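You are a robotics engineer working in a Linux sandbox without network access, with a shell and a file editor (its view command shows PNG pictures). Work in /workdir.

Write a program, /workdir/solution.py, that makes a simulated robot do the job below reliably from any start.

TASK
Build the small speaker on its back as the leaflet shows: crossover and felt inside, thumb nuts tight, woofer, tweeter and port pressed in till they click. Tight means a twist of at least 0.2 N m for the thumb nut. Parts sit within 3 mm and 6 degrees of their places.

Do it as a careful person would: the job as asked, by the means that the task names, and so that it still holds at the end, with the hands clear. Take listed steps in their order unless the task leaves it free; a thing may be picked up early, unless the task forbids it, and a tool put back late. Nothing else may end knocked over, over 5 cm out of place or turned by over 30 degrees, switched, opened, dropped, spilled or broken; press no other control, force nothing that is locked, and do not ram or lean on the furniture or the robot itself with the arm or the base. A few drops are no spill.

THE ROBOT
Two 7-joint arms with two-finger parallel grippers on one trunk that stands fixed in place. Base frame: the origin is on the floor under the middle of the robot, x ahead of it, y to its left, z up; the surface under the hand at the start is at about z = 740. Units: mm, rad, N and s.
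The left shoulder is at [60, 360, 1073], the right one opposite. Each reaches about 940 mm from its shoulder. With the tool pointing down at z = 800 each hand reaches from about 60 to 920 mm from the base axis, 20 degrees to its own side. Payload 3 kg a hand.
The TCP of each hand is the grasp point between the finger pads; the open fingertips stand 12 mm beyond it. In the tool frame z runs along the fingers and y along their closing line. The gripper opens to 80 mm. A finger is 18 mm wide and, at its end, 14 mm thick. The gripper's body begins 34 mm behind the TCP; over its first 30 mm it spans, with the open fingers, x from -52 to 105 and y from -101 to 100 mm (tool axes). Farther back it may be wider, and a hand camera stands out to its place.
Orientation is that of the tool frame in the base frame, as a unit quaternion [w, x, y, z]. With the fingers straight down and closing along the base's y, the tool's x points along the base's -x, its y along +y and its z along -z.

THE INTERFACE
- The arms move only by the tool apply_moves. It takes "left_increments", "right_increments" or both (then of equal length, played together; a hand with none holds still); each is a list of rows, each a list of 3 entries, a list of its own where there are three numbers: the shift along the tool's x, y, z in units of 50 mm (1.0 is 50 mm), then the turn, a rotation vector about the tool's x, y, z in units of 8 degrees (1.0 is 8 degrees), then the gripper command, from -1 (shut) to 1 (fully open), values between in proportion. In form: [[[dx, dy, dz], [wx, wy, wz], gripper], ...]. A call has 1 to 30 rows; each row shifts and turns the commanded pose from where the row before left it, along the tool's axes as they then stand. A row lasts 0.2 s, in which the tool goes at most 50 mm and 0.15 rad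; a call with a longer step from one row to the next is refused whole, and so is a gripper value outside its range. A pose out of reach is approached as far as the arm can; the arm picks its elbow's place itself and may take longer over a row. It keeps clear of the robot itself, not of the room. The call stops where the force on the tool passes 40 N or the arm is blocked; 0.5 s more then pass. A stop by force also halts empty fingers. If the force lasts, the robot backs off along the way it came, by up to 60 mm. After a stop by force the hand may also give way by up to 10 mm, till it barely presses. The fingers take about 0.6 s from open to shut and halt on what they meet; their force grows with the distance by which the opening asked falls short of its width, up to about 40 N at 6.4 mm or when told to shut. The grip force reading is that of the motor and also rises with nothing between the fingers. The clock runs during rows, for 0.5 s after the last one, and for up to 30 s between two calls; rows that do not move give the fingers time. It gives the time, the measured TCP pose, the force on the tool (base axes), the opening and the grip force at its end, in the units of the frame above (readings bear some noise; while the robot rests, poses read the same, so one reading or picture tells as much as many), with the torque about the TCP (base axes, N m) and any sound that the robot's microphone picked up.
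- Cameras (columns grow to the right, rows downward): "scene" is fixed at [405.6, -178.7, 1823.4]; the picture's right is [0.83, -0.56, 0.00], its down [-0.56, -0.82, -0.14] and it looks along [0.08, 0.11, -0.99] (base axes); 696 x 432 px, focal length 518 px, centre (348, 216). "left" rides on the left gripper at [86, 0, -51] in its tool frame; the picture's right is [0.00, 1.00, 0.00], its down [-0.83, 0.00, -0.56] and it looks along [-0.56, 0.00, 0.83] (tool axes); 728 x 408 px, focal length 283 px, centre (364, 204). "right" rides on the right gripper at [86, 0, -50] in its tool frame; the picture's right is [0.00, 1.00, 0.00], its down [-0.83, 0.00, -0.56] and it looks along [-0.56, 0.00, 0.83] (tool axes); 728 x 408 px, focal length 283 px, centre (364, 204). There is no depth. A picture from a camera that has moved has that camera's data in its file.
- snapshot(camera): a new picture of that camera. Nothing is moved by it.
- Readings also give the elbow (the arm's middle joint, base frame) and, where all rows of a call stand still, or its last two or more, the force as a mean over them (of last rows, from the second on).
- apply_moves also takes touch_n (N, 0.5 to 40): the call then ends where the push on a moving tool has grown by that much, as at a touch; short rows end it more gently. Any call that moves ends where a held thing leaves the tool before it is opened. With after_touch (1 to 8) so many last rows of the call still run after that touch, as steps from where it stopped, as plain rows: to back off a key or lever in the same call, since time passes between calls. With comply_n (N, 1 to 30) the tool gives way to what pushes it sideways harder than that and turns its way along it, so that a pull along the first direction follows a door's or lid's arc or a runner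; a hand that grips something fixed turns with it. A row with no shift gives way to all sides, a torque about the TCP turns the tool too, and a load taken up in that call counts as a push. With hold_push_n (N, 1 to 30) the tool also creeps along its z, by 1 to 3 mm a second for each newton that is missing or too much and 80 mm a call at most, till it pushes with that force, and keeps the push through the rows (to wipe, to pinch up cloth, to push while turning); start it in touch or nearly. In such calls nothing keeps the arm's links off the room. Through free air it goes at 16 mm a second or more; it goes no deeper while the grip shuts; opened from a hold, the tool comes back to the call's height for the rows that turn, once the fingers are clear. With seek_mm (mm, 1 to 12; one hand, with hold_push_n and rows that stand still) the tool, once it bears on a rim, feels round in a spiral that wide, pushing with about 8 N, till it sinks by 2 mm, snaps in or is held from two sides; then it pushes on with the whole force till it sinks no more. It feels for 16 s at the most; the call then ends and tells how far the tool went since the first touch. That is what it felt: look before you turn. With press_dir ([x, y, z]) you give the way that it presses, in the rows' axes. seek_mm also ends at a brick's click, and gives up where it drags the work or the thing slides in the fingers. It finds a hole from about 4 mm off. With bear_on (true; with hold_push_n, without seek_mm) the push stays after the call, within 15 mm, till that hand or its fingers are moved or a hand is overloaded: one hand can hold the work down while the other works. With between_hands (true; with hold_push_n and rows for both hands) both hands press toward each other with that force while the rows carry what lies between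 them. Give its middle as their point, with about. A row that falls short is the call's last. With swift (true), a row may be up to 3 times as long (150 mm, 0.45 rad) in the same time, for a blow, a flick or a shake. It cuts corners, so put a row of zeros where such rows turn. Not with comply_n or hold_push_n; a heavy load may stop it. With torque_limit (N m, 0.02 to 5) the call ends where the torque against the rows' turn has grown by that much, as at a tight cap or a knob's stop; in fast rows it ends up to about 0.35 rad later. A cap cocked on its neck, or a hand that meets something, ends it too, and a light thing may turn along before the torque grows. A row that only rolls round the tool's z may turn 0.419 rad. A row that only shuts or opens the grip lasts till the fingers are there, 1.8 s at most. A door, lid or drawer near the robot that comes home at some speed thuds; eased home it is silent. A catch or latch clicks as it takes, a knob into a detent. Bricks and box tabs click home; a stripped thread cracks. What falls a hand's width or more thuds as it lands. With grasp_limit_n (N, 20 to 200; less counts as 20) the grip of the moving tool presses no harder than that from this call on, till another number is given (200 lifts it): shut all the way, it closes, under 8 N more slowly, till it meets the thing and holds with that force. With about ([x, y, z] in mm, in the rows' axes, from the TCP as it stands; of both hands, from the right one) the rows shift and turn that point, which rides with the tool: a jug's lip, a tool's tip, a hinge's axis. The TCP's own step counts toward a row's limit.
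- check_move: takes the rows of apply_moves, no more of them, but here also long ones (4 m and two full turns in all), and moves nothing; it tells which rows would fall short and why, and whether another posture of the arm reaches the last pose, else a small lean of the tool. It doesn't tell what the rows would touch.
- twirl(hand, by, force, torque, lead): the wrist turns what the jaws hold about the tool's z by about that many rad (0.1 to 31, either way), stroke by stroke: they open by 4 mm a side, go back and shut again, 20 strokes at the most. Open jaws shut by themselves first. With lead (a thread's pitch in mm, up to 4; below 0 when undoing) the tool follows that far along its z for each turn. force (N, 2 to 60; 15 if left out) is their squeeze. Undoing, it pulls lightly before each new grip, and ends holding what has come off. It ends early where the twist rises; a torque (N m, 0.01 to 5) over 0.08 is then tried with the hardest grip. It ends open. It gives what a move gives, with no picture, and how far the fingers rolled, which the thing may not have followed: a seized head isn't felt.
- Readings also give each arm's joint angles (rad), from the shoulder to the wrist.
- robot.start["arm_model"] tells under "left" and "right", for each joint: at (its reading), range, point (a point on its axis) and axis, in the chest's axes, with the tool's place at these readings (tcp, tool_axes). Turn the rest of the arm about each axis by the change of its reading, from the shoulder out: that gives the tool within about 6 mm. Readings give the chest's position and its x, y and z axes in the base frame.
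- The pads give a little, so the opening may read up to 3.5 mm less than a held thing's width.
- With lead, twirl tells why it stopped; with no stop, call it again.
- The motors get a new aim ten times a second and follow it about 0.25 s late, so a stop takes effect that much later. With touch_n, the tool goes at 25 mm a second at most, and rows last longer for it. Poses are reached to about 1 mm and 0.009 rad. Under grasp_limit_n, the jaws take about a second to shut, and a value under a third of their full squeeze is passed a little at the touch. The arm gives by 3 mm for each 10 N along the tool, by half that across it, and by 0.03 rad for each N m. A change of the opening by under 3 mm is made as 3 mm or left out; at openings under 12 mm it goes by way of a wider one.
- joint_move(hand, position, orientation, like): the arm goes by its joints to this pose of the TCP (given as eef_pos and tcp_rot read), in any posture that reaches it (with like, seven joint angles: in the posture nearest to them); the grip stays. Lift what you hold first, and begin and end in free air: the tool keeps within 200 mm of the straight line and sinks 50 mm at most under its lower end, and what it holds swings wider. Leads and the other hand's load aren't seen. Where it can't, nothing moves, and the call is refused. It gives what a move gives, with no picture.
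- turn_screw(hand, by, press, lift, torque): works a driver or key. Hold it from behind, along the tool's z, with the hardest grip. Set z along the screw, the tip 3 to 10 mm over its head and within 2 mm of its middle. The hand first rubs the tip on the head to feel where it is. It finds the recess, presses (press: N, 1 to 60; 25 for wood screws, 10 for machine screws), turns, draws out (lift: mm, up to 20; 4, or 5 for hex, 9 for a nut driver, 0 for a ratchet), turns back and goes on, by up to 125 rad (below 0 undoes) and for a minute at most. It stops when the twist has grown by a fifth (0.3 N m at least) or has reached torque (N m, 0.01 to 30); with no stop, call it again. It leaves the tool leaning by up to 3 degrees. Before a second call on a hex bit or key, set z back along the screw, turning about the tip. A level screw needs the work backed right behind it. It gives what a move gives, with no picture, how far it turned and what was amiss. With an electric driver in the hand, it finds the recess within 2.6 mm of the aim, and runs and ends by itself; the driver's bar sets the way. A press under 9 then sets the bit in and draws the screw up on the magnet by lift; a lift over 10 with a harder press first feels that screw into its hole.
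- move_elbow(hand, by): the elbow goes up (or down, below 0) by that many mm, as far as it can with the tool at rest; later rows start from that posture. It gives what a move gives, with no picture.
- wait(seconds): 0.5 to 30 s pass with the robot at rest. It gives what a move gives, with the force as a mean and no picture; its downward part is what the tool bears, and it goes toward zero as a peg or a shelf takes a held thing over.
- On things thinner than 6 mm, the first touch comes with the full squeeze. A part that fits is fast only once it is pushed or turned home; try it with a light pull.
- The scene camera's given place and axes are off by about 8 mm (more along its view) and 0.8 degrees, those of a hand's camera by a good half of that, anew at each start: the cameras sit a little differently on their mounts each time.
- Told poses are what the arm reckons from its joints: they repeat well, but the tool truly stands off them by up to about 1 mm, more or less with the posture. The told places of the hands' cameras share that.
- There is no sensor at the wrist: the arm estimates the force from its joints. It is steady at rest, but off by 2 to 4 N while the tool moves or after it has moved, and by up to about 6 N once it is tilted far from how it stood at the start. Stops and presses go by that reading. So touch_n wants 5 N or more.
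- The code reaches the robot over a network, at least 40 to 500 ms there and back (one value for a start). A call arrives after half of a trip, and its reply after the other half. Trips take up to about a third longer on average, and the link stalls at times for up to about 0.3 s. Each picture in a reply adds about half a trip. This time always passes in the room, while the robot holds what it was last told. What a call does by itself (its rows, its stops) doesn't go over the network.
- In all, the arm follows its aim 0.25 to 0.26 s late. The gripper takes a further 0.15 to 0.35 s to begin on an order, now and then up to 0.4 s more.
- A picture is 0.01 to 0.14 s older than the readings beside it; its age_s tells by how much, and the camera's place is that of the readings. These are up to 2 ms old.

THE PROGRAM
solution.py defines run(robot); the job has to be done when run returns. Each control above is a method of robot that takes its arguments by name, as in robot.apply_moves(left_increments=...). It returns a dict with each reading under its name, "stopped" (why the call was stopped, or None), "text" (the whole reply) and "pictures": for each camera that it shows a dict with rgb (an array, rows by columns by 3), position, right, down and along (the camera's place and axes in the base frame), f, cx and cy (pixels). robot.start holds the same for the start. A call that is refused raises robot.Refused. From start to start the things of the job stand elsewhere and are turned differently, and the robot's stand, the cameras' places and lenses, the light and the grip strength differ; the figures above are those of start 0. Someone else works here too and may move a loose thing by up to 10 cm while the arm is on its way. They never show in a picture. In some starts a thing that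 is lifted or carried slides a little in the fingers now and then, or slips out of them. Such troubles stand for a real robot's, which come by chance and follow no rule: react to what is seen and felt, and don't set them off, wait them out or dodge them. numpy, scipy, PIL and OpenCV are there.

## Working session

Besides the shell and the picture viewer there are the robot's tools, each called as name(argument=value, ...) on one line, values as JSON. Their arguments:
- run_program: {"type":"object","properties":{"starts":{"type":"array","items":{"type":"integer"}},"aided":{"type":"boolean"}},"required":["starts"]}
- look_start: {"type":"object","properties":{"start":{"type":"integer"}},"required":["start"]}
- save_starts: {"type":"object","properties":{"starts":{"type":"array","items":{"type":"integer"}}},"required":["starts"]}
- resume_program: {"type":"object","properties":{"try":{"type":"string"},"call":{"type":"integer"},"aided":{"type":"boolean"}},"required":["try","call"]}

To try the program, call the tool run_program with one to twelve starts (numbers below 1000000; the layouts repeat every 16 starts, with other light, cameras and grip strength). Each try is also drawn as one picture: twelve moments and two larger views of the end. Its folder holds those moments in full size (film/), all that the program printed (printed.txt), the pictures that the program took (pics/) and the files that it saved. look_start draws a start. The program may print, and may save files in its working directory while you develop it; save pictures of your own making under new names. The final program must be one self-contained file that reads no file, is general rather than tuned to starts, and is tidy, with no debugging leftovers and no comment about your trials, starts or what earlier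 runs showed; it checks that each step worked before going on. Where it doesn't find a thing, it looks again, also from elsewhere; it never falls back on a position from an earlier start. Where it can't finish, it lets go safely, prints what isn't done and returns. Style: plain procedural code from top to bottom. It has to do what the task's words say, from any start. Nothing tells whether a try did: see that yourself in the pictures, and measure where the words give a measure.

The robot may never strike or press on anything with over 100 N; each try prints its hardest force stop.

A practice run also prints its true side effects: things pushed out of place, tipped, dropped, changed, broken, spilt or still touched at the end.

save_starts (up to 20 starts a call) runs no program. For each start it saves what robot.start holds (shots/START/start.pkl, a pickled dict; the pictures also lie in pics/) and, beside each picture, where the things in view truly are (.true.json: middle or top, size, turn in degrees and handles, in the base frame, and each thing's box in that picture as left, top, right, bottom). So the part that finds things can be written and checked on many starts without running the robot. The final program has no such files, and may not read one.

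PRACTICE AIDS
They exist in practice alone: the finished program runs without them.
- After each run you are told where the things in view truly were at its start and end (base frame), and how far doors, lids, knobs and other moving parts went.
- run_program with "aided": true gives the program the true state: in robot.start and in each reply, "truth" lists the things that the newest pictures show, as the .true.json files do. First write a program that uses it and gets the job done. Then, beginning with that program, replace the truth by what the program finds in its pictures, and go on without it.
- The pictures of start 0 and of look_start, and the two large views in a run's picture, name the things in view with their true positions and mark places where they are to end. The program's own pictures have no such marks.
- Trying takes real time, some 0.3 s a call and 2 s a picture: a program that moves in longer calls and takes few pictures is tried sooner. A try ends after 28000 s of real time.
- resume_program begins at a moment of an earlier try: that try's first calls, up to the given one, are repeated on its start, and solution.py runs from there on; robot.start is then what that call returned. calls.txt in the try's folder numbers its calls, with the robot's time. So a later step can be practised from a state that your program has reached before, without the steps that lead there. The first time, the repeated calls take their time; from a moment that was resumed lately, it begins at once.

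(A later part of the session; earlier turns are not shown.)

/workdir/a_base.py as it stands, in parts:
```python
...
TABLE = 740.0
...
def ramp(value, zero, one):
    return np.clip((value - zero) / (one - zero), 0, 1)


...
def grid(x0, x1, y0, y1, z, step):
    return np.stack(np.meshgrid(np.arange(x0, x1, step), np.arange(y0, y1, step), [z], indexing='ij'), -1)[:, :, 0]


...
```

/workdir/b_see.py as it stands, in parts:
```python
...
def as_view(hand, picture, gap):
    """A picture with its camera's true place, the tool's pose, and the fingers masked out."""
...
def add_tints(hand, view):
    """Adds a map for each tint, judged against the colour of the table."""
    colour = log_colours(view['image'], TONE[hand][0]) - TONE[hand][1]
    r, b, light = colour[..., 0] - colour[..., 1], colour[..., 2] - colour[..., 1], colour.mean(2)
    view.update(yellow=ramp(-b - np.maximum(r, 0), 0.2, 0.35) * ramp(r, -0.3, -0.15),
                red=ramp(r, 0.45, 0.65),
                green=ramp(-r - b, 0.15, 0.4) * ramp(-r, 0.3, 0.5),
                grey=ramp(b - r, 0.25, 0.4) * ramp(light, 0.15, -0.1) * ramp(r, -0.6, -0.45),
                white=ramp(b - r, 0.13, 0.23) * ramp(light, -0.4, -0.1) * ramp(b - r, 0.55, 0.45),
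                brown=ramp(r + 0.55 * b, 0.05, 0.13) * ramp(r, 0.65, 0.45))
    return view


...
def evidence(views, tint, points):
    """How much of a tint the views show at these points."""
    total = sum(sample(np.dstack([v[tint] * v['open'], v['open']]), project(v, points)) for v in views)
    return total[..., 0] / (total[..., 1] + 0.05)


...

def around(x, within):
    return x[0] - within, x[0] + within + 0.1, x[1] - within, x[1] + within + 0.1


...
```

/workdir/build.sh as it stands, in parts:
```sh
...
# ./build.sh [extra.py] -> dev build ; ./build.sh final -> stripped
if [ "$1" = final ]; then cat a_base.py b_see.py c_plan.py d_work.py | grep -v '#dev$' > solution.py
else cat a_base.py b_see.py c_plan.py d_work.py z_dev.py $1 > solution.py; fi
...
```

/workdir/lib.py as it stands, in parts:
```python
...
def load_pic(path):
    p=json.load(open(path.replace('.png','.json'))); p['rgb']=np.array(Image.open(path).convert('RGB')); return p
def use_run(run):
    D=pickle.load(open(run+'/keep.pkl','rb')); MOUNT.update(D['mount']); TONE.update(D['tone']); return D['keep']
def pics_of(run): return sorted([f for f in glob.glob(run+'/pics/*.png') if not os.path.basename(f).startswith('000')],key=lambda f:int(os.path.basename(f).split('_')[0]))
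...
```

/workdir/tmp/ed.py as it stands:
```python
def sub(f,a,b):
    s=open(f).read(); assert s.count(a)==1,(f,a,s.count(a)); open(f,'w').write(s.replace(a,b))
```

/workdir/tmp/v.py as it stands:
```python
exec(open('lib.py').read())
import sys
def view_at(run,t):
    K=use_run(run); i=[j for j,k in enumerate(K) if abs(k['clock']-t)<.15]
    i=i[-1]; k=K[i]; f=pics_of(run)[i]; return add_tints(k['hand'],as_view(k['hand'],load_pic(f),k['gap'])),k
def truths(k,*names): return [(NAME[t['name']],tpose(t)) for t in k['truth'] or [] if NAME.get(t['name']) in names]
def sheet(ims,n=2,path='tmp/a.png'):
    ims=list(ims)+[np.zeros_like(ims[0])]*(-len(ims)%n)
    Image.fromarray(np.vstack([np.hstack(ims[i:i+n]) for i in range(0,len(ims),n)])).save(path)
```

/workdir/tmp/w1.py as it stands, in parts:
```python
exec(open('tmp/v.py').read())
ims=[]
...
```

View /workdir/tmp/a.png

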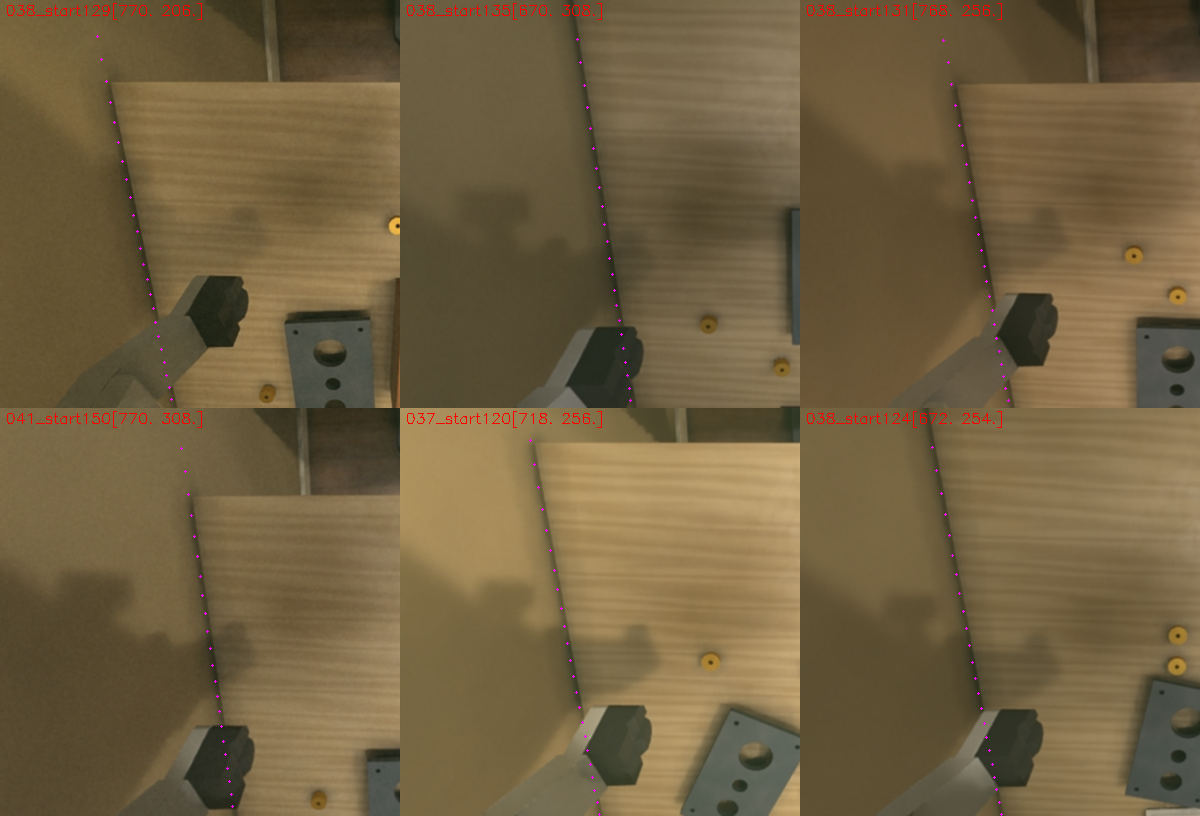

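```bash
cd /workdir && python - <<'E'
exec(open('tmp/ed.py').read())
sub('b_see.py',"""    view.update(yellow=ramp(""","""    view.update(light=light,
                yellow=ramp(""")
sub('b_see.py','''def around(x, within):''','''def find_wall(views):
    """The y of the wall on the right, by the dark seam between it and the table."""
    points = grid(420, 900, -770, -500, TABLE, 2)
    light = evidence(views, 'light', points)
    seam = np.median(np.minimum(light[:, :-12], light[:, 12:]) - light[:, 6:-6], 0)
    DEBUG[:] = [seam]  #dev
    return points[0, 6 + seam.argmax(), 1]


def around(x, within):''')
E
cat > tmp/w2.py <<'E'
exec(open('tmp/v.py').read())
for run in sorted(glob.glob('runs/03[2-8]*')+glob.glob('runs/04[01]*')):
    try: K=use_run(run); F=pics_of(run); rack=[t for t in K[13]['things'] if t['name']=='rack'][0]['x']
    except Exception as e: continue
    views=[add_tints(K[j]['hand'],as_view(K[j]['hand'],load_pic(F[j]),80)) for j in range(6)]
    w=find_wall(views); s=DEBUG[0]; i=s.argmax(); o=np.r_[s[:max(i-8,0)],s[i+8:]].max()
    print('%s %d d%+d %.2f/%.2f'%(run[5:].replace('start',''),w,w-(rack[1]-855),s[i],o),end=' | ',flush=True)
E
timeout 560 python tmp/w2.py
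```

```text
032_50 -550 d+0 0.34/-0.01 | 032_52 -544 d+5 0.37/-0.01 | 032_53 -546 d+2 0.38/-0.01 | 032_54 -548 d+0 0.37/-0.01 | 032_56 -598 d+2 0.36/-0.00 | 032_58 -548 d-1 0.38/-0.01 | 032_59 -548 d+0 0.35/-0.00 | 032_63 -598 d+1 0.32/-0.01 | 032_65 -648 d+1 0.36/-0.01 | 032_71 -548 d+0 0.35/-0.00 | 033_43 -546 d+5 0.36/-0.00 | 033_45 -550 d+0 0.34/-0.01 | 033_68 -554 d-4 0.30/-0.00 | 033_72 -600 d+0 0.30/-0.01 | 034_34 -550 d+0 0.36/-0.01 | 034_38 -552 d-2 0.32/-0.01 | 034_40 -598 d+2 0.29/-0.00 | 034_42 -548 d+0 0.34/-0.01 | 034_47 -600 d-1 0.30/-0.00 | 035_38 -552 d-2 0.31/-0.01 | 035_42 -548 d-1 0.35/-0.01 | 035_50 -548 d+1 0.34/-0.01 | 035_54 -548 d+0 0.35/-0.01 | 036_112 -548 d+0 0.39/-0.00 | 036_113 -650 d-1 0.36/-0.01 | 036_115 -602 d-4 0.28/-0.01 | 036_116 -552 d-1 0.30/-0.00 | 036_117 -548 d+0 0.35/-0.00 | 036_119 -546 d+3 0.37/-0.01 | 036_121 -548 d+0 0.35/-0.01 | 036_124 -602 d-1 0.31/-0.00 | 036_125 -550 d-3 0.30/-0.01 | 036_126 -648 d+1 0.38/-0.01 | 037_114 -548 d+0 0.38/-0.01 | 037_118 -548 d+0 0.37/-0.00 | 037_120 -598 d+1 0.37/-0.00 | 037_122 -548 d+1 0.39/-0.00 | 037_123 -548 d+1 0.36/-0.01 | 037_124 -602 d-1 0.30/-0.00 | 037_127 -600 d+0 0.30/-0.01 | 038_124 -602 d-1 0.30/-0.00 | 038_127 -600 d+0 0.31/-0.01 | 038_128 -550 d-1 0.36/-0.01 | 038_129 -648 d+1 0.39/-0.01 | 038_130 -548 d+1 0.37/-0.01 | 038_131 -596 d+3 0.30/-0.00 | 038_132 -548 d+0 0.38/-0.01 | 038_133 -550 d-4 0.32/-0.01 | 038_134 -552 d-3 0.31/-0.01 | 038_135 -546 d+1 0.31/-0.01 | 040_130 -548 d+0 0.37/-0.01 | 040_138 -548 d-1 0.33/-0.01 | 040_142 -650 d+1 0.34/-0.01 | 041_144 -552 d-1 0.30/-0.01 | 041_147 -596 d+1 0.32/-0.01 | 041_150 -546 d+1 0.37/-0.00 | 041_153 -552 d-3 0.27/-0.01 | 041_156 -598 d+1 0.34/-0.01 | 041_159 -602 d+0 0.27/-0.01 | 
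```

```bash
cd /workdir && ls && wc -l a_base.py b_see.py c_plan.py d_work.py solution.py && cat build.sh && diff solution.py tmp/final_049.py && echo same
```

```text
__pycache__
a_base.py
aid.py
b_see.py
ba.py
build.sh
c_plan.py
d_work.py
data.py
det.py
e1.py
e2.py
e3.py
e4.py
e5.py
e6.py
e7.py
e8.py
e9.py
head.py
lib.py
old
per.py
pics
plan.py
runs
shots
show.py
solution.py
start0
tmp
tools.py
vis.py
z_dev.py
   366 a_base.py
   363 b_see.py
   262 c_plan.py
   588 d_work.py
  1536 solution.py
  3115 total
#!/bin/bash
# ./build.sh [extra.py] -> dev build ; ./build.sh final -> stripped
if [ "$1" = final ]; then cat a_base.py b_see.py c_plan.py d_work.py | grep -v '#dev$' > solution.py
else cat a_base.py b_see.py c_plan.py d_work.py z_dev.py $1 > solution.py; fi
python -m pyflakes solution.py 2>/dev/null || python -m py_compile solution.py; wc -l solution.py
same
```

```bash
cd /workdir && cat a_base.py
```

```text
"""Builds the small speaker: crossover, felt, baffle, four thumb nuts, port, woofer and tweeter.

A pose is [x, y, z, yaw, lean along x, lean along y], in mm and degrees. For a hand it gives the TCP, with the
fingers straight down at no lean. For a thing it gives the middle of its foot, standing upright at no lean.
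"""
from itertools import permutations

import cv2
import numpy as np
from scipy.optimize import least_squares
from scipy.spatial.transform import Rotation as Rot
import pickle  #dev
np.set_printoptions(precision=1, suppress=True, linewidth=200)  #dev

TABLE = 740.0
DOWN = np.diag([-1.0, 1.0, -1.0])
SHOULDER = {'left': np.array([60.0, 360, 1073]), 'right': np.array([60.0, -360, 1073])}
PARK = {'left': [430, 380, 1050], 'right': [570, -370, 1030]}
CAM_AT = {'left': np.array([86.1, 0.1, -49.8]), 'right': np.array([86.1, -0.2, -50.8])}
CAM_AXES = Rot.from_euler('zy', [90, -34.12], degrees=True).as_matrix()

STATE = {}    # the robot, its last reply and the part in hand
AT = {}       # each hand's commanded pose
GAP = {}      # each hand's commanded opening
MOUNT = {}    # how each hand camera sits on its mount
TONE = {}     # each hand camera's black level and colour of the table
THINGS = []   # the speaker and all that is loose: name, pose x, and whether that pose is in doubt
FITTED = []   # names of the parts that are in the speaker
TURNED = {}   # how far the nut on each stud has been turned


# ---------------------------------------------------------------- shapes
# A shape is (x, y, half length in x, half length in y, corner radius); a solid adds its foot and top.

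def disc(radius, x=0, y=0):
    return x, y, 0, 0, radius


BOX = (0, 0, 62, 98, 0)
STUDS = [(47, 83), (-47, -83), (-47, 83), (47, -83)]
SOLIDS = {
    'nut': [disc(12.3) + (4, 14), disc(7) + (0, 4)],
    'port': [disc(15.5) + (28, 36), disc(10) + (0, 28)],
    'tweeter': [disc(21) + (16, 24), disc(14) + (0, 16)],
    'woofer': [disc(29) + (30, 38), disc(19.5) + (0, 30)],
    'crossover': [(0, 0, 35, 22, 0, 0, 1.6), disc(12) + (1.6, 28), (0, 17, 12, 3, 0, 1.6, 7), (0, -17, 12, 3, 0, 1.6, 7)],
    'felt': [(0, 0, 25, 30, 3, 0, 26)],
    'baffle': [BOX + (0, 9)],
    'cabinet': [BOX + (0, 12), (0, 104, 25, 6, 0, 20, 55)] + [(x, 0, 4, 98, 0, 0, 78) for x in (58, -58)]
    + [(0, y, 62, 4, 0, 0, 78) for y in (94, -94)] + [(*s, 6, 6, 0, 0, 78) for s in STUDS] + [disc(4, *s) + (78, 100) for s in STUDS],
    'speaker': [BOX + (0, 87), (0, 104, 25, 6, 0, 20, 55)] + [disc(12.3, *s) + (87, 101) for s in STUDS],
    'rest': [(0, -21, 50, 61, 0, 0, 22)],
    'rack': [(0, 0, 95, 125, 0, 0, 22), (0, 33, 60, 62, 18, 22, 75), (0, 33, 0, 62, 22, 75, 119)],
    'leaflet': [(0, 123 + z * 0.113, 210, 123 - z * 0.464, 0, z - 3, z) for z in range(3, 265, 3)],
}

# Edges that show in a picture: shape, height, and the side of the shape on which they show.
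ALL, NEAR, FAR = 0, 1, -1
HOLES = {'woofer': disc(24.4, 0, -44), 'port': disc(11.6, 0, 12.2), 'tweeter': disc(16.5, 0, 58)}
EDGES = {
    'crossover': [((0, 0, 35, 22, 0), 1.6, FAR), ((0, 0, 35, 22, 0), 0.5, NEAR), (disc(12.3), 27.4, ALL),
                  (disc(2.2, 27), 1, ALL), (disc(2.2, -27), 1, ALL)],
    'felt': [((0, 0, 27.2, 32.2, 0), 24.6, FAR), ((0, 0, 27.2, 32.2, 0), 1.2, NEAR)],
    'baffle': [(BOX, 9, FAR), (BOX, 0, NEAR)] + [(hole, z, side) for hole in HOLES.values() for z, side in ((9, NEAR), (0, FAR))],
    'cabinet': [(BOX, 77.6, ALL), (BOX, 2.4, NEAR), ((0, 0, 54, 90, 0), 77.6, ALL),
                (disc(4.5, 27, 46), 16, NEAR), (disc(4.5, -27, 46), 16, NEAR)],
}
WIRED_EDGES = EDGES['cabinet'][:3] + [((0, 46, 35, 22, 0), 17, ALL), (disc(12.3, 0, 46), 43.4, ALL)]
SUNK_FELT_EDGES = [((0, 0, 27.2, 32.2, 0), 25, ALL)]

# Radius and height of the rims of the round parts, from foot to top, and their tilt when they lie on their side.
PROFILES = {'nut': [(2.7, 0), (6.6, 0), (7, 4), (12.2, 4), (12.2, 14), (2.8, 14)],
            'port': [(9.4, 0), (10.6, 28), (15.3, 28), (15.3, 35.6), (12.5, 36)],
            'tweeter': [(14.4, 0), (15.6, 16), (20.9, 16), (20.6, 23.5), (8, 21.2)],
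            'woofer': [(18.8, 0), (23.6, 30), (28.8, 30), (28, 38), (24, 38), (19.5, 36.3), (7.6, 31.3)],
            'stud': [(2.9, 0), (2.9, 10.8), (2.1, 11.8)]}
LYING = {'nut': 90, 'port': 79, 'tweeter': 68, 'woofer': 72}

# Colours that tell a thing: tint, height, shape, band of distances from the shape's edge, weight.
LOOKS = {
    'nut': [('yellow', 14, disc(12), -7, 0, 0.7), ('yellow', 2, disc(10), -5, 0, 0.3), ('yellow', 10, disc(12), 5, 13, -1)],
    'port': [('red', 36, disc(15), -5, 0, 0.7), ('red', 10, disc(8), -9, 0, 0.3), ('red', 30, disc(15), 6, 16, -1)],
    'tweeter': [('grey', 22, disc(20), -8, 0, 1), ('grey', 20, disc(21), 6, 16, -1)],
    'woofer': [('yellow', 38, disc(28), -4, 0, 0.5), ('yellow', 33, disc(18), -10, 0, 0.6),
               ('yellow', 38, disc(22), -2, 1, -0.1), ('yellow', 34, disc(29), 6, 16, -1)],
    'upturned woofer': [('yellow', 8, disc(29), -5, 0, 1), ('yellow', 8, disc(29), 6, 16, -1), ('yellow', 38, disc(17), -99, 0, -0.5)],
    'crossover': [('green', 1, (0, 0, 35, 22, 0), -8, 0, 1.5), ('green', 1, (0, 0, 35, 22, 0), 3, 11, -1)],
    'felt': [('white', z, (0, 0, 28, 33, 0), *band) for z in (0, 26) for band in ((-12, 0, 0.7), (3, 13, -0.7))],
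    'baffle': [('grey', 9, BOX, -14, 0, 1), ('grey', 9, BOX, 4, 16, -0.6),
               ('grey', 4, disc(18, 0, -44), -99, 0, -0.2), ('grey', 9, disc(25, 0, -44), 1, 9, 0.1),
               ('grey', 4, disc(11, 0, 58), -99, 0, -0.1), ('grey', 9, disc(17, 0, 58), 1, 9, 0.1)],
    'cabinet': [('brown', z, BOX, *band) for z in (2, 78) for band in ((-12, 0, 0.8), (3, 15, -0.7))]
    + [('white', 16, disc(5, x, y), -9, 0, y / 400) for x in (27, -27) for y in (46, -46)],
    'rack': [('brown', 10, (0, 0, 95, 125, 0), -12, 0, 1.6), ('brown', 10, (0, 0, 95, 125, 0), 6, 20, -1.6)],
    'leaflet': [('white', 8, (0, 5, 206, 3, 0), -9, 0, 0.6), ('white', 0, (0, -12, 206, 8, 0), -9, 0, -0.6)]
    + [('white', z, (s * x, z * 0.577, 6, 6, 0), -9, 0, w) for z in (10, 60, 110) for s in (1, -1) for x, w in ((203, 0.1), (217, -0.1))],
}

# The turn after which a thing looks the same again; round things are not listed.
PERIOD = {'crossover': 180, 'felt': 180, 'baffle': 360, 'cabinet': 360}

# Grips: height of the TCP over the foot for fitting, height of the gripped waist, opening, width held.
GRIPS = {'crossover': (30, 22, 45, 23.4), 'felt': (28, 15, 76, 55.0), 'baffle': (6, 6, 78, 60.6), 'nut': (14.5, 10, 45, 23.3),
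         'port': (42, 32, 50, 29.1), 'woofer': (44, 34, 78, 56.4), 'tweeter': (30, 20, 62, 40.5)}

# Where each part's foot ends, in the cabinet's frame.
SEATS = {'crossover': (0, 46, 16), 'felt': (0, -44, 12), 'baffle': (0, 0, 78),
         'port': (0, 12.2, 59), 'woofer': (0, -44, 57), 'tweeter': (0, 58, 71)}

THREAD = 2115   # how far a nut surely turns before it seats


# ---------------------------------------------------------------- geometry

def turn(vector):
    return Rot.from_rotvec(np.radians(vector)).as_matrix()


def wrap(angle, period=360):
    return (angle + period / 2) % period - period / 2


def ramp(value, zero, one):
    return np.clip((value - zero) / (one - zero), 0, 1)


def unit(vectors):
    return vectors / (np.linalg.norm(vectors, axis=-1, keepdims=True) + 1e-9)


def pose(position, yaw=0.0):
    return np.r_[position, yaw, 0, 0].astype(float)


def at_height(q, z):
    return np.r_[q[:2], z, q[3:]]


def tilt(q):
    return np.hypot(q[..., 4], q[..., 5])


def attitude(q):
    return turn(q[..., [5, 4, 3]] * [1, -1, 0]) @ turn(q[..., 3:4] * [0, 0, 1])


def axes(q):
    return attitude(q) @ DOWN


def as_pose(position, rotation, near):
    """The pose with this attitude whose yaw lies within half a turn of near."""
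    up = rotation[..., 2]
    lean = -unit(up[..., :2]) * np.degrees(np.arctan2(np.hypot(up[..., :1], up[..., 1:2]), up[..., 2:]))
    upright = turn(lean[..., [1, 0, 0]] * [-1, 1, 0]) @ rotation
    yaw = near + wrap(np.degrees(np.arctan2(upright[..., 1, 0], upright[..., 0, 0])) - near)
    return np.concatenate([position, yaw[..., None], lean], -1)


def place(x, points):
    return np.asarray(points, float) @ attitude(x).T + x[:3]


def carried(q, before, after):
    """The pose q, taken along by something that moves from before to after."""
    spin = attitude(after) @ attitude(before).T
    position = after[..., :3] + (spin @ (q[..., :3, None] - before[:3, None]))[..., 0]
    return as_pose(position, spin @ attitude(q), q[..., 3] + after[..., 3] - before[3])


def apart(a, b):
    return np.linalg.norm(a[..., :2] - b[..., :2], axis=-1)


def grid(x0, x1, y0, y1, z, step):
    return np.stack(np.meshgrid(np.arange(x0, x1, step), np.arange(y0, y1, step), [z], indexing='ij'), -1)[:, :, 0]


def contour(shape, z, step=3.0):
    """Points on the sides of a rectangle or a circle, and their outward normals."""
    x, y, hx, hy, r = shape
    if hx:
        points, normals = [], []
        for n, out, along in (((1, 0), hx, hy), ((-1, 0), hx, hy), ((0, 1), hy, hx), ((0, -1), hy, hx)):
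            t = np.linspace(1.5 - along, along - 1.5, int(np.clip(2 * along / step, 2, 24)))
            points.append(np.multiply(n, out + r) + np.outer(t, (-n[1], n[0])))
            normals.append([n] * len(t))
        points, normals = np.vstack(points), np.vstack(normals)
    else:
        a = np.linspace(0, 2 * np.pi, int(np.clip(9 * r / step, 12, 48)), endpoint=False)
        normals = np.c_[np.cos(a), np.sin(a)]
        points = normals * r
    return np.c_[points + [x, y], np.full(len(points), z)], np.c_[normals, np.zeros(len(points))]


def rim(shape, z):
    """The corners of a polygon round a shape."""
    x, y, hx, hy, r = shape
    a = np.radians(np.arange(7.5, 360, 15))
    return np.c_[x + np.sign(np.cos(a)) * hx + r * np.cos(a), y + np.sign(np.sin(a)) * hy + r * np.sin(a), np.full(24, z)]


def corners(name, x):
    return place(x, np.vstack([rim(s[:5], z) for s in SOLIDS[name] for z in s[5:]]))


def footprint(name, x):
    """The outline of each of a thing's solids seen from above, at the height of its top."""
    for s in SOLIDS[name]:
        points = place(x, np.vstack([rim(s[:5], z) for z in s[5:]]))
        hull = cv2.convexHull(points[:, :2].astype(np.float32))[:, 0]
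        yield np.c_[hull, np.full(len(hull), points[:, 2].max())]


def outside(shape, points):
    """Level distance of points from a shape's edge, negative within it."""
    x, y, hx, hy, r = shape
    a, b = abs(points[..., 0] - x) - hx, abs(points[..., 1] - y) - hy
    return np.hypot(np.maximum(a, 0), np.maximum(b, 0)) + np.minimum(np.maximum(a, b), 0) - r


def cheapest(cost, low, high, count):
    """The row of numbers within bounds that costs least, by a random search that closes in."""
    dice = np.random.default_rng(0)
    choices = dice.uniform(low, high, (count, len(low)))
    for spread in 0.1, 0.07, 0.05, 0.03, 0.02, 0.01, 0.01:
        leaders = choices[np.argsort(cost(choices))[:20]]
        followers = np.repeat(leaders, 15, 0) + dice.normal(0, spread, (300, len(low))) * np.subtract(high, low)
        choices = np.vstack([leaders, np.clip(followers, low, high)])
    return leaders[0]


# ---------------------------------------------------------------- moving

def other(hand):
    return 'left' if hand == 'right' else 'right'


def reading(hand, what):
    return STATE['reply'][f'{hand}_{what}']


def measured(hand):
    tool = Rot.from_quat(np.roll(reading(hand, 'tcp_rot'), -1)).as_matrix()
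    return as_pose(np.array(reading(hand, 'eef_pos')), tool @ DOWN, AT[hand][3] if hand in AT else 0)


def play(hand, rows, **options):
    """Runs rows of (shift, turn) in mm and degrees; returns why they stopped, or None."""
    rows = [[[float(v) / 50 for v in shift], [float(v) / 8 for v in spin], GAP[hand] / 40 - 1] for shift, spin in rows]
    for i in range(0, len(rows), 30):
        STATE['reply'] = STATE['robot'].apply_moves(**{hand + '_increments': rows[i:i + 30]}, **options)
        trace(hand, len(rows), options)  #dev
        sounds = ' '.join(line for line in STATE['reply']['text'].split('\n') if line.startswith('heard'))
        STATE['clicked'] |= 'snap' in sounds or 'click' in sounds
        if STATE['reply']['stopped']:
            break
    return STATE['reply']['stopped']


def arrive(hand, q, stopped):
    """Notes where the hand is after a move to q; returns why it didn't get there, or None."""
    off = np.linalg.norm(measured(hand)[:3] - q[:3]) > 4
    AT[hand] = measured(hand) if stopped or off else np.array(q, float)
    return stopped or ('out of reach' if off and 'out of reach' in STATE['reply']['text'] else None)


def go(hand, *path, step=40.0, back_off=True, **options):
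    """Moves straight through the given poses; returns why it stopped, or None. An arm that is blocked backs off."""
    poses = [AT[hand]]
    for q in path:
        d = q - poses[-1]
        n = max(1, int(np.ceil(max(np.linalg.norm(d[:3]) / step, (abs(d[3]) + tilt(d)) / 8))))
        poses += list(np.linspace(poses[-1], q, n + 1)[1:])
    rows = [(axes(a).T @ (b - a)[:3], np.degrees(Rot.from_matrix(axes(a).T @ axes(b)).as_rotvec())) for a, b in zip(poses, poses[1:])]
    stopped = arrive(hand, poses[-1], play(hand, rows, **options))
    if back_off and 'blocked' in (stopped or ''):
        reached = np.linalg.norm(poses - AT[hand], axis=1).argmin()
        go(hand, poses[max(reached - 4, 0)], back_off=False)
    return stopped


def need(condition, trouble):
    if not condition:
        raise RuntimeError(trouble)


def move(hand, *path, **options):
    """A move that has to get through."""
    stopped = go(hand, *path, **options)
    need(not stopped, f'a move of the {hand} hand ended early: {stopped}')


def wrist(q):
    return q[..., :3] - 207 * axes(q)[..., 2]


def bearing(hand, point):
    return np.degrees(np.arctan2(point[..., 1] - SHOULDER[hand][1], point[..., 0] - SHOULDER[hand][0]))


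def travel(hand, *path):
    """Moves through free air, then brings the elbow back over the arm: it wanders aside, toward the wall."""
    stopped = go(hand, *path)
    q, joints = path[-1], np.array(reading(hand, 'joint angles'))
    need(not stopped or stopped == 'out of reach' and min(q[2], AT[hand][2]) > 990, f'the {hand} hand did not get through: {stopped}')
    ahead = np.radians(bearing(hand, wrist(q))) * (1 if hand == 'right' else -1)
    if stopped or abs(joints[0] - ahead) > 0.2:
        joints[[0, 2]] = ahead, 0
        try:
            STATE['reply'] = STATE['robot'].joint_move(hand=hand, position=q[:3].tolist(), like=joints.tolist(),
                                                       orientation=np.roll(Rot.from_matrix(axes(q)).as_quat(), 1).tolist())
            trace(hand, 0, 'joint')  #dev
            need(not arrive(hand, q, STATE['reply']['stopped']), f'the {hand} elbow met something')
        except STATE['robot'].Refused as reason:
            need(not stopped, f'the {hand} hand did not get through: {reason}')


def roll(hand, yaw, rate, **options):
    n = max(1, int(np.ceil(abs(yaw - AT[hand][3]) / rate)))
    rows = [((0, 0, 0), (0, 0, (AT[hand][3] - yaw) / n))] * n
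    return arrive(hand, np.r_[AT[hand][:3], yaw, AT[hand][4:]], play(hand, rows, **options))


def stay(hand, rows=1, **options):
    return play(hand, [((0, 0, 0), (0, 0, 0))] * rows, **options)


def grip(hand, gap):
    GAP[hand] = gap
    arrive(hand, AT[hand], stay(hand))
    return reading(hand, 'grip_width')


def lower(hand, z, slack=3, touch=9):
    """Goes down gently to z or to a touch; returns whether it came within slack of z.
    The force reading drifts, so a touch higher up counts only when it comes twice at one height."""
    last = np.inf
    while True:
        stopped = go(hand, at_height(AT[hand], z), step=5, touch_n=touch)
        reached = measured(hand)[2]
        if reached < z + slack or reached > last - 3 or stopped and 'as was asked' not in stopped:
            return reached < z + slack
        last = AT[hand][2] = reached
        move(hand, at_height(AT[hand], reached + 4))


def descend(hand, z, slack=3):
    """A gentle way down that has to get through. Later moves count from where the hand has truly settled."""
    need(lower(hand, z, slack), f"the {hand} hand did not get down: {STATE['reply']['stopped']}")
    AT[hand][:3] = measured(hand)[:3]


def rise(hand):
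    """Goes straight up to where the hand and its load pass over everything but the leaflets."""
    z = 900 + 1.5 * tilt(AT[hand])
    if AT[hand][2] < z:
        move(hand, at_height(AT[hand], z), step=20)


def park(hand):
    rise(hand)
    if np.linalg.norm(AT[hand] - pose(PARK[hand])) > 20:
        travel(hand, at_height(AT[hand], max(AT[hand][2], 1000)), pose(PARK[hand]))
```

```bash
cd /workdir && cat c_plan.py
```

```text
# ---------------------------------------------------------------- planning

def named(*names):
    return [t for t in THINGS if t['name'] in names]


def without(thing, things):
    return [t for t in things if t is not thing]


def small_parts():
    return named('crossover', 'felt', 'nut', 'port', 'woofer', 'tweeter')


def big_things():
    return named('cabinet', 'speaker', 'baffle', 'rest', 'rack', 'leaflet')


def speaker():
    """The cabinet, which goes by the name of speaker once it is closed."""
    return named('cabinet', 'speaker')[0]


def on_speaker(point, yaw=0):
    """A pose given in the cabinet's frame."""
    return pose(place(speaker()['x'], point), speaker()['x'][3] + yaw)


def gap_to(thing, points):
    """Level distance of points from a thing."""
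    local = (points[..., :3] - thing['x'][:3]) @ turn([0, 0, thing['x'][3]])
    return np.min([outside(s[:5], local) for s in SOLIDS[thing['name']][:2]], 0)


def in_cabinet(x):
    return gap_to(speaker(), x) < -8 and x[2] < TABLE + 50


def distance_field(things, centre, half):
    """Signed distances from the things, in 3 mm cells over a square of the table."""
    origin = np.r_[centre[:2] - half, TABLE]
    heights = np.full((int(half / 1.5) + 1,) * 2, -99, np.float32)
    tops = [top - origin for t in things for top in footprint(t['name'], t['x'])]
    for top in sorted(tops, key=lambda points: points[0, 2]):
        cv2.fillPoly(heights, [(top[:, 1::-1] / 3 * 16).round().astype(np.int32)], top[0, 2], shift=4)
    layers = []
    for z in range(0, 291, 3):
        solid = (heights > z).astype(np.uint8)
        level = cv2.distanceTransform(1 - solid, cv2.DIST_L2, 3) - cv2.distanceTransform(solid, cv2.DIST_L2, 3)
        level = 3 * np.clip(level, -30, 30) + 1.5 * solid
        layers.append(np.where(solid, np.maximum(level, z - heights), np.minimum(level - 1, z - heights)))
    return np.dstack(layers), origin


def hand_points(gap):
    """Points on the fingers and on the body of a hand, in the tool's frame."""
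    fingers = [((0, s * (gap + thick) / 2, 9, thick / 2, 0), z) for s in (1, -1) for thick, z in ((15, 12), (17, 2), (21, -8), (26, -20))]
    palm = [((0, 0, half, 100, 0), z) for half, z in ((15, -34), (18, -44), (21, -58), (26, -80))]
    camera = [((-40, 0, 13, 17, 0), -45), ((-40, 0, 13, 17, 0), -70), ((66, 0, 37, 17, 0), -44), ((73, 0, 45, 17, 0), -64), ((73, 0, 45, 17, 0), -88)]
    wrist = [(disc(48), z) for z in (-105, -135, -170, -205)]
    return [np.vstack([contour(shape, z, step)[0] for shape, z in part]) for part, step in ((fingers, 6), (palm + camera + wrist, 12))]


def forearm_points(hand, poses):
    """The middles of balls, 50 mm in radius, that fill the forearm's end. It bulges toward the other arm,
    but where the fingers point along the forearm the bulge may swing round, and is taken to hang down."""
    z, joint = axes(poses)[..., 2], wrist(poses)
    along = unit((joint - SHOULDER[hand]) * [1, 1, 0])
    for _ in range(3):
        out = unit(along - z * (along * z).sum(1, keepdims=True))
        arm = joint - 88 * out - SHOULDER[hand]
        length = np.linalg.norm(arm, axis=1, keepdims=True)
        pitch = np.arcsin(arm[:, 2:] / length) - np.arccos(np.minimum((length ** 2 + 47600) / (786 * length), 1)) - 0.21
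        along = unit(arm * [1, 1, 0]) * np.cos(pitch) + [0, 0, 1] * np.sin(pitch)
    in_line = ramp((along * z).sum(1, keepdims=True), 0.9, 0.96)
    bulge = unit(np.cross(z, out) * (1 if hand == 'left' else -1) + 2 * in_line * unit(z * z[:, 2:] - [0, 0, 1]))
    return np.stack([SHOULDER[hand] + arm + bulge * aside - along * back for aside, back in ((0, 0), (45, 0), (85, 0), (65, 80))], 1)


def clearance(field, hand, poses, gap):
    """How far hand and forearm stay from the things at each pose, and all but the fingers from the table."""
    distances, origin = field

    def distance(points):
        cells = np.clip((points - origin) / 3 + 0.5, 0, np.subtract(distances.shape, 1)).astype(int)
        return distances[cells[..., 0], cells[..., 1], cells[..., 2]].min(1)

    fingers, body = (poses[:, None, :3] + points @ axes(poses).transpose(0, 2, 1) for points in hand_points(gap))
    forearm = forearm_points(hand, poses)
    return np.min([distance(fingers), distance(body), distance(forearm) - 55, forearm[..., 2].min(1) - TABLE - 55,
                   2 * (body[..., 2].min(1) - TABLE - 3)], 0)


def stretch(hand, q):
    """The distance from the shoulder to the wrist, and how far the hand is rolled."""
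    arm = ((q[..., :3] - SHOULDER[hand])[..., None] * axes(q)).sum(-2) - [0, 0, 207]
    rough = q[..., 3] - bearing(hand, q)
    return (np.hypot(arm[..., 2], np.hypot(arm[..., 0], arm[..., 1]) - 88),
            rough + wrap(np.degrees(np.arctan2(-arm[..., 1], -arm[..., 0])) - rough))


def within_reach(hand, q):
    """The pose q, shifted toward the shoulder or away from it as far as the arm's reach calls for."""
    back = pose(5 * unit((SHOULDER[hand] - wrist(q)) * [1, 1, 0]))
    while stretch(hand, q)[0] > 705:
        q = q + back
    while stretch(hand, q)[0] < 215:
        q = q - back
    return q


def strain(hand, q):
    """A cost for poses near the arm's limits, over 50 beyond them.
    The arm also has to stay off the parked hand, and the right one off the wall."""
    length, rolled = stretch(hand, q)
    if hand == 'left':
        beyond = np.maximum(-204 - rolled, rolled - 112)
    else:
        beyond = np.max([-112 - rolled, q[..., 3] - np.minimum(115, 250 + q[..., 1] / 2), -450 - wrist(q)[..., 1]], 0)
    arm = np.linspace((wrist(q) + SHOULDER[hand]) / 2, wrist(q), 4)
    across = 165 - abs(wrist(q)[..., 1] - SHOULDER[other(hand)][1])
    beyond = np.max([beyond, across, length - 715, 210 - apart(arm, np.array(PARK[other(hand)])).min(0)], 0)
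    cramped = np.maximum(300 + 5 * np.minimum(tilt(q), 40) - length, 0)
    return np.maximum(length - 698, 0) / 4 + cramped / 5 + abs(rolled) / 100 + (beyond > 0) * (50 + beyond)


def worth_of(room):
    return np.minimum(2 * room, 4 + 0.6 * np.minimum(room, 12))


def fitting_grasp(thing, things):
    """The best upright grasp by the right hand from which the part can be fitted: worth, hand, pose, clearance."""
    name, x = thing['name'], thing['x']
    height, _, gap, _ = GRIPS[name]
    yaws = x[3] + 90 + np.arange(-720, 720, 90 if name == 'crossover' else 180) if name in PERIOD else np.arange(-120, 120, 5)
    poses = np.array([pose(x[:3] + [0, 0, height], yaw) for yaw in yaws])
    room = clearance(distance_field(without(thing, things), x, 180), 'right', poses, gap)
    worth = worth_of(room) - strain('right', poses)
    return worth.max(), 'right', poses[worth.argmax()], room[worth.argmax()]


def by_board(thing):
    """A toppled crossover is taken by the edges of its board, across its level side."""
    return thing['name'] == 'crossover' and tilt(thing['x']) > 50


def level_side(x):
    """Which of a thing's x and y axes lies more nearly level."""
    return abs(attitude(x)[2, :2]).argmin()


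def opening(thing):
    return (80, 58)[level_side(thing['x'])] if by_board(thing) else GRIPS[thing['name']][2]


def slanted_poses(thing, choices):
    """Grasps for choices of yaw, lean ahead, lean aside and shift off the middle, and a cost for each.
    The choices tell how the hand stands once the part is turned upright."""
    name, x = thing['name'], thing['x']
    yaw, lean, cant, shift = choices.T
    ahead = np.c_[np.cos(np.radians(yaw)), np.sin(np.radians(yaw))]
    poses = np.c_[ahead * shift[:, None], np.zeros(len(yaw)), yaw, ahead * lean[:, None] + ahead[:, ::-1] * [-1, 1] * cant[:, None]]
    waist = SOLIDS[name][0][6] / 2 if thing.get('cramped') or by_board(thing) else GRIPS[name][1]
    poses = carried(poses, np.zeros(6), np.r_[place(x, (0, 0, waist)), 0, x[4:] - righted(thing)[4:]])
    tools = axes(poses)
    poses[:, :3] -= tools[:, :, 2] * (4 + tilt(poses)[:, None] / 16)
    lowest = poses[:, 2] + (tools[:, 2] @ hand_points(opening(thing))[0].T).min(1)
    lift = np.maximum(0, corners(name, x)[:, 2].min() + 2.5 - lowest)
    poses[:, 2] = np.maximum(poses[:, 2] + lift, (TABLE + 49) * in_cabinet(x))
    askew = abs(wrap(yaw - x[3], 90)) if name == 'felt' else 0
    if by_board(thing):
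        askew = 2 * np.degrees(np.arccos(np.minimum(abs(tools[:, :, 1] @ attitude(x)[:, level_side(x)]), 1)))
    return poses, np.maximum(abs(lean), tilt(poses)) / 10 + abs(cant) / 4 + abs(shift) / 12 + lift / 3 + np.maximum(lift - 8, 0) + askew / 6 + 50 * (askew > 20)


def any_grasp(thing, things):
    """The best grasp by either hand at any slant, to put a part somewhere handier: worth, hand, pose, clearance."""
    field = distance_field(without(thing, things), thing['x'], 330)
    gap, shift = opening(thing), 22 * (thing['name'] == 'felt')
    back, forth = (52, 24) if tilt(thing['x']) > 20 else (60, 28)
    best = []
    for hand in SHOULDER:
        def cost(choices):
            poses, costs = slanted_poses(thing, choices)
            costs = costs + strain(hand, poses) + 500
            likely = np.argsort(costs)[:max(60, (costs < 550).sum())][:2000]
            costs[likely] -= worth_of(clearance(field, hand, poses[likely], gap)) + 500
            return costs

        choice = cheapest(cost, [-245, -back, -12, -shift], [120, forth, 12, shift], 4000)[None]
        poses = slanted_poses(thing, choice)[0]
        best.append((-cost(choice)[0], hand, poses[0], clearance(field, hand, poses, gap)[0]))
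    return max(best, key=lambda grasp: grasp[0])


def righted(thing):
    """A part's pose on the table when it has been turned upright as far as one grasp can, or not at all if it lies cramped."""
    x = thing['x']
    angle = 0 if thing.get('cramped') else 76 if tilt(x) > 125 else 68
    x = np.r_[x[:4], x[4:] * max(0, 1 - angle / max(tilt(x), 1))]
    return at_height(x, x[2] + TABLE - corners(thing['name'], x)[:, 2].min())


def free_spot(thing, hand, grasp, things):
    """The hand's pose that sets a part down in the clear, within the right hand's reach."""
    spots = grid(400, 720, -400, 170, TABLE, 15).reshape(-1, 3)
    space = np.min([gap_to(t, spots) - 40 * (t['name'] in ('cabinet', 'speaker', 'rack', 'leaflet')) for t in things], 0)
    fitting = np.c_[spots + [0, 0, 20], np.zeros((len(spots), 3))]
    base = np.minimum(space, 75) - apart(spots, thing['x']) / 25 - np.maximum(abs(stretch('right', fitting)[0] - 525) - 145, 0)
    field = distance_field(things, np.array([560, -110]), 450)
    grasp = carried(grasp, thing['x'], righted(thing))
    best = []
    for angle in range(-90, 91, 15):
        poses = carried(grasp, pose([*thing['x'][:2], TABLE]), np.c_[spots, np.tile([angle, 0, 0], (len(spots), 1))])
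        worth = base - 5 * strain(hand, poses) - abs(angle) / 30
        likely = np.argsort(-worth)[:100]
        worth = worth[likely] + 4 * np.minimum(clearance(field, hand, poses[likely], opening(thing)), 14)
        best.append((worth.max(), poses[likely[worth.argmax()]]))
    return max(best, key=lambda spot: spot[0])[1]


def way_round(hand, start, end):
    """The poses through which to carry a part so that it passes over the speaker as little as can be."""
    x = speaker()['x']
    level = ((end[:3] - x[:3]) @ attitude(x))[1]
    stops = [place(x, (side, along, 0)) for side in (105, -105) for along in (140, level, -140)]
    stops = [q for q in (np.r_[stop[:2], end[2:]] for stop in stops) if strain(hand, q) < 50]

    def cost(way):
        legs = zip([start, *way], [*way, end])
        return sum(15 + apart(a, b) * (1 + 12 * np.mean(gap_to(speaker(), np.linspace(a, b, 40)) < 20)) for a, b in legs)

    return [*min((way for n in range(4) for way in permutations(stops, n)), key=cost), end]


def sweep(cabinet, goal):
    return [dict(name='cabinet', x=x) for x in np.linspace(cabinet['x'], goal, 5)]


def cabinet_goal():
    """Where the cabinet should stand, so that its studs are in reach and no part is stuck behind it,
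    and the parts that are in the way of that."""
    cabinet = speaker()
    fixed = without(cabinet, big_things())
    stuck = [t for t in small_parts() if fitting_grasp(t, big_things())[0] < 4 and any_grasp(t, big_things())[3] < 5]
    options = []
    for back, aside in [(0, 0)] + [(back, aside) for back in range(25, 176, 25) for aside in (0, -30, 30)]:
        goal = cabinet['x'] + pose([-back, aside, 0])
        way = sweep(cabinet, goal)
        studs = np.array([pose(place(goal, (*s, 100))) for s in STUDS])
        bumps = back and any(gap_to(t, place(w['x'], contour(BOX, 0)[0])).min() < 8 for t in fixed for w in way)
        in_way = [t for t in small_parts() if back and min(gap_to(w, t['x']) for w in way) < min(65, gap_to(cabinet, t['x']) - 5)]
        cost = back / 40 + abs(aside) / 40 + 2 * len(in_way) + 3 * (back > 0) + max(0, stretch('right', studs)[0].max() - 690)
        options.append((cost + 500 * bumps + 30 * sum(any(t is s for s in stuck) for t in in_way), goal, in_way))
    best = (np.inf,)
    for cost, goal, in_way in sorted(options, key=lambda option: option[0])[:10]:
        if cost < best[0]:
            cost += sum(25 for t in stuck if any_grasp(t, fixed + [dict(name='cabinet', x=goal)])[3] < 5)
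            best = min(best, (cost, goal, in_way), key=lambda option: option[0])
    return best[1:]
```

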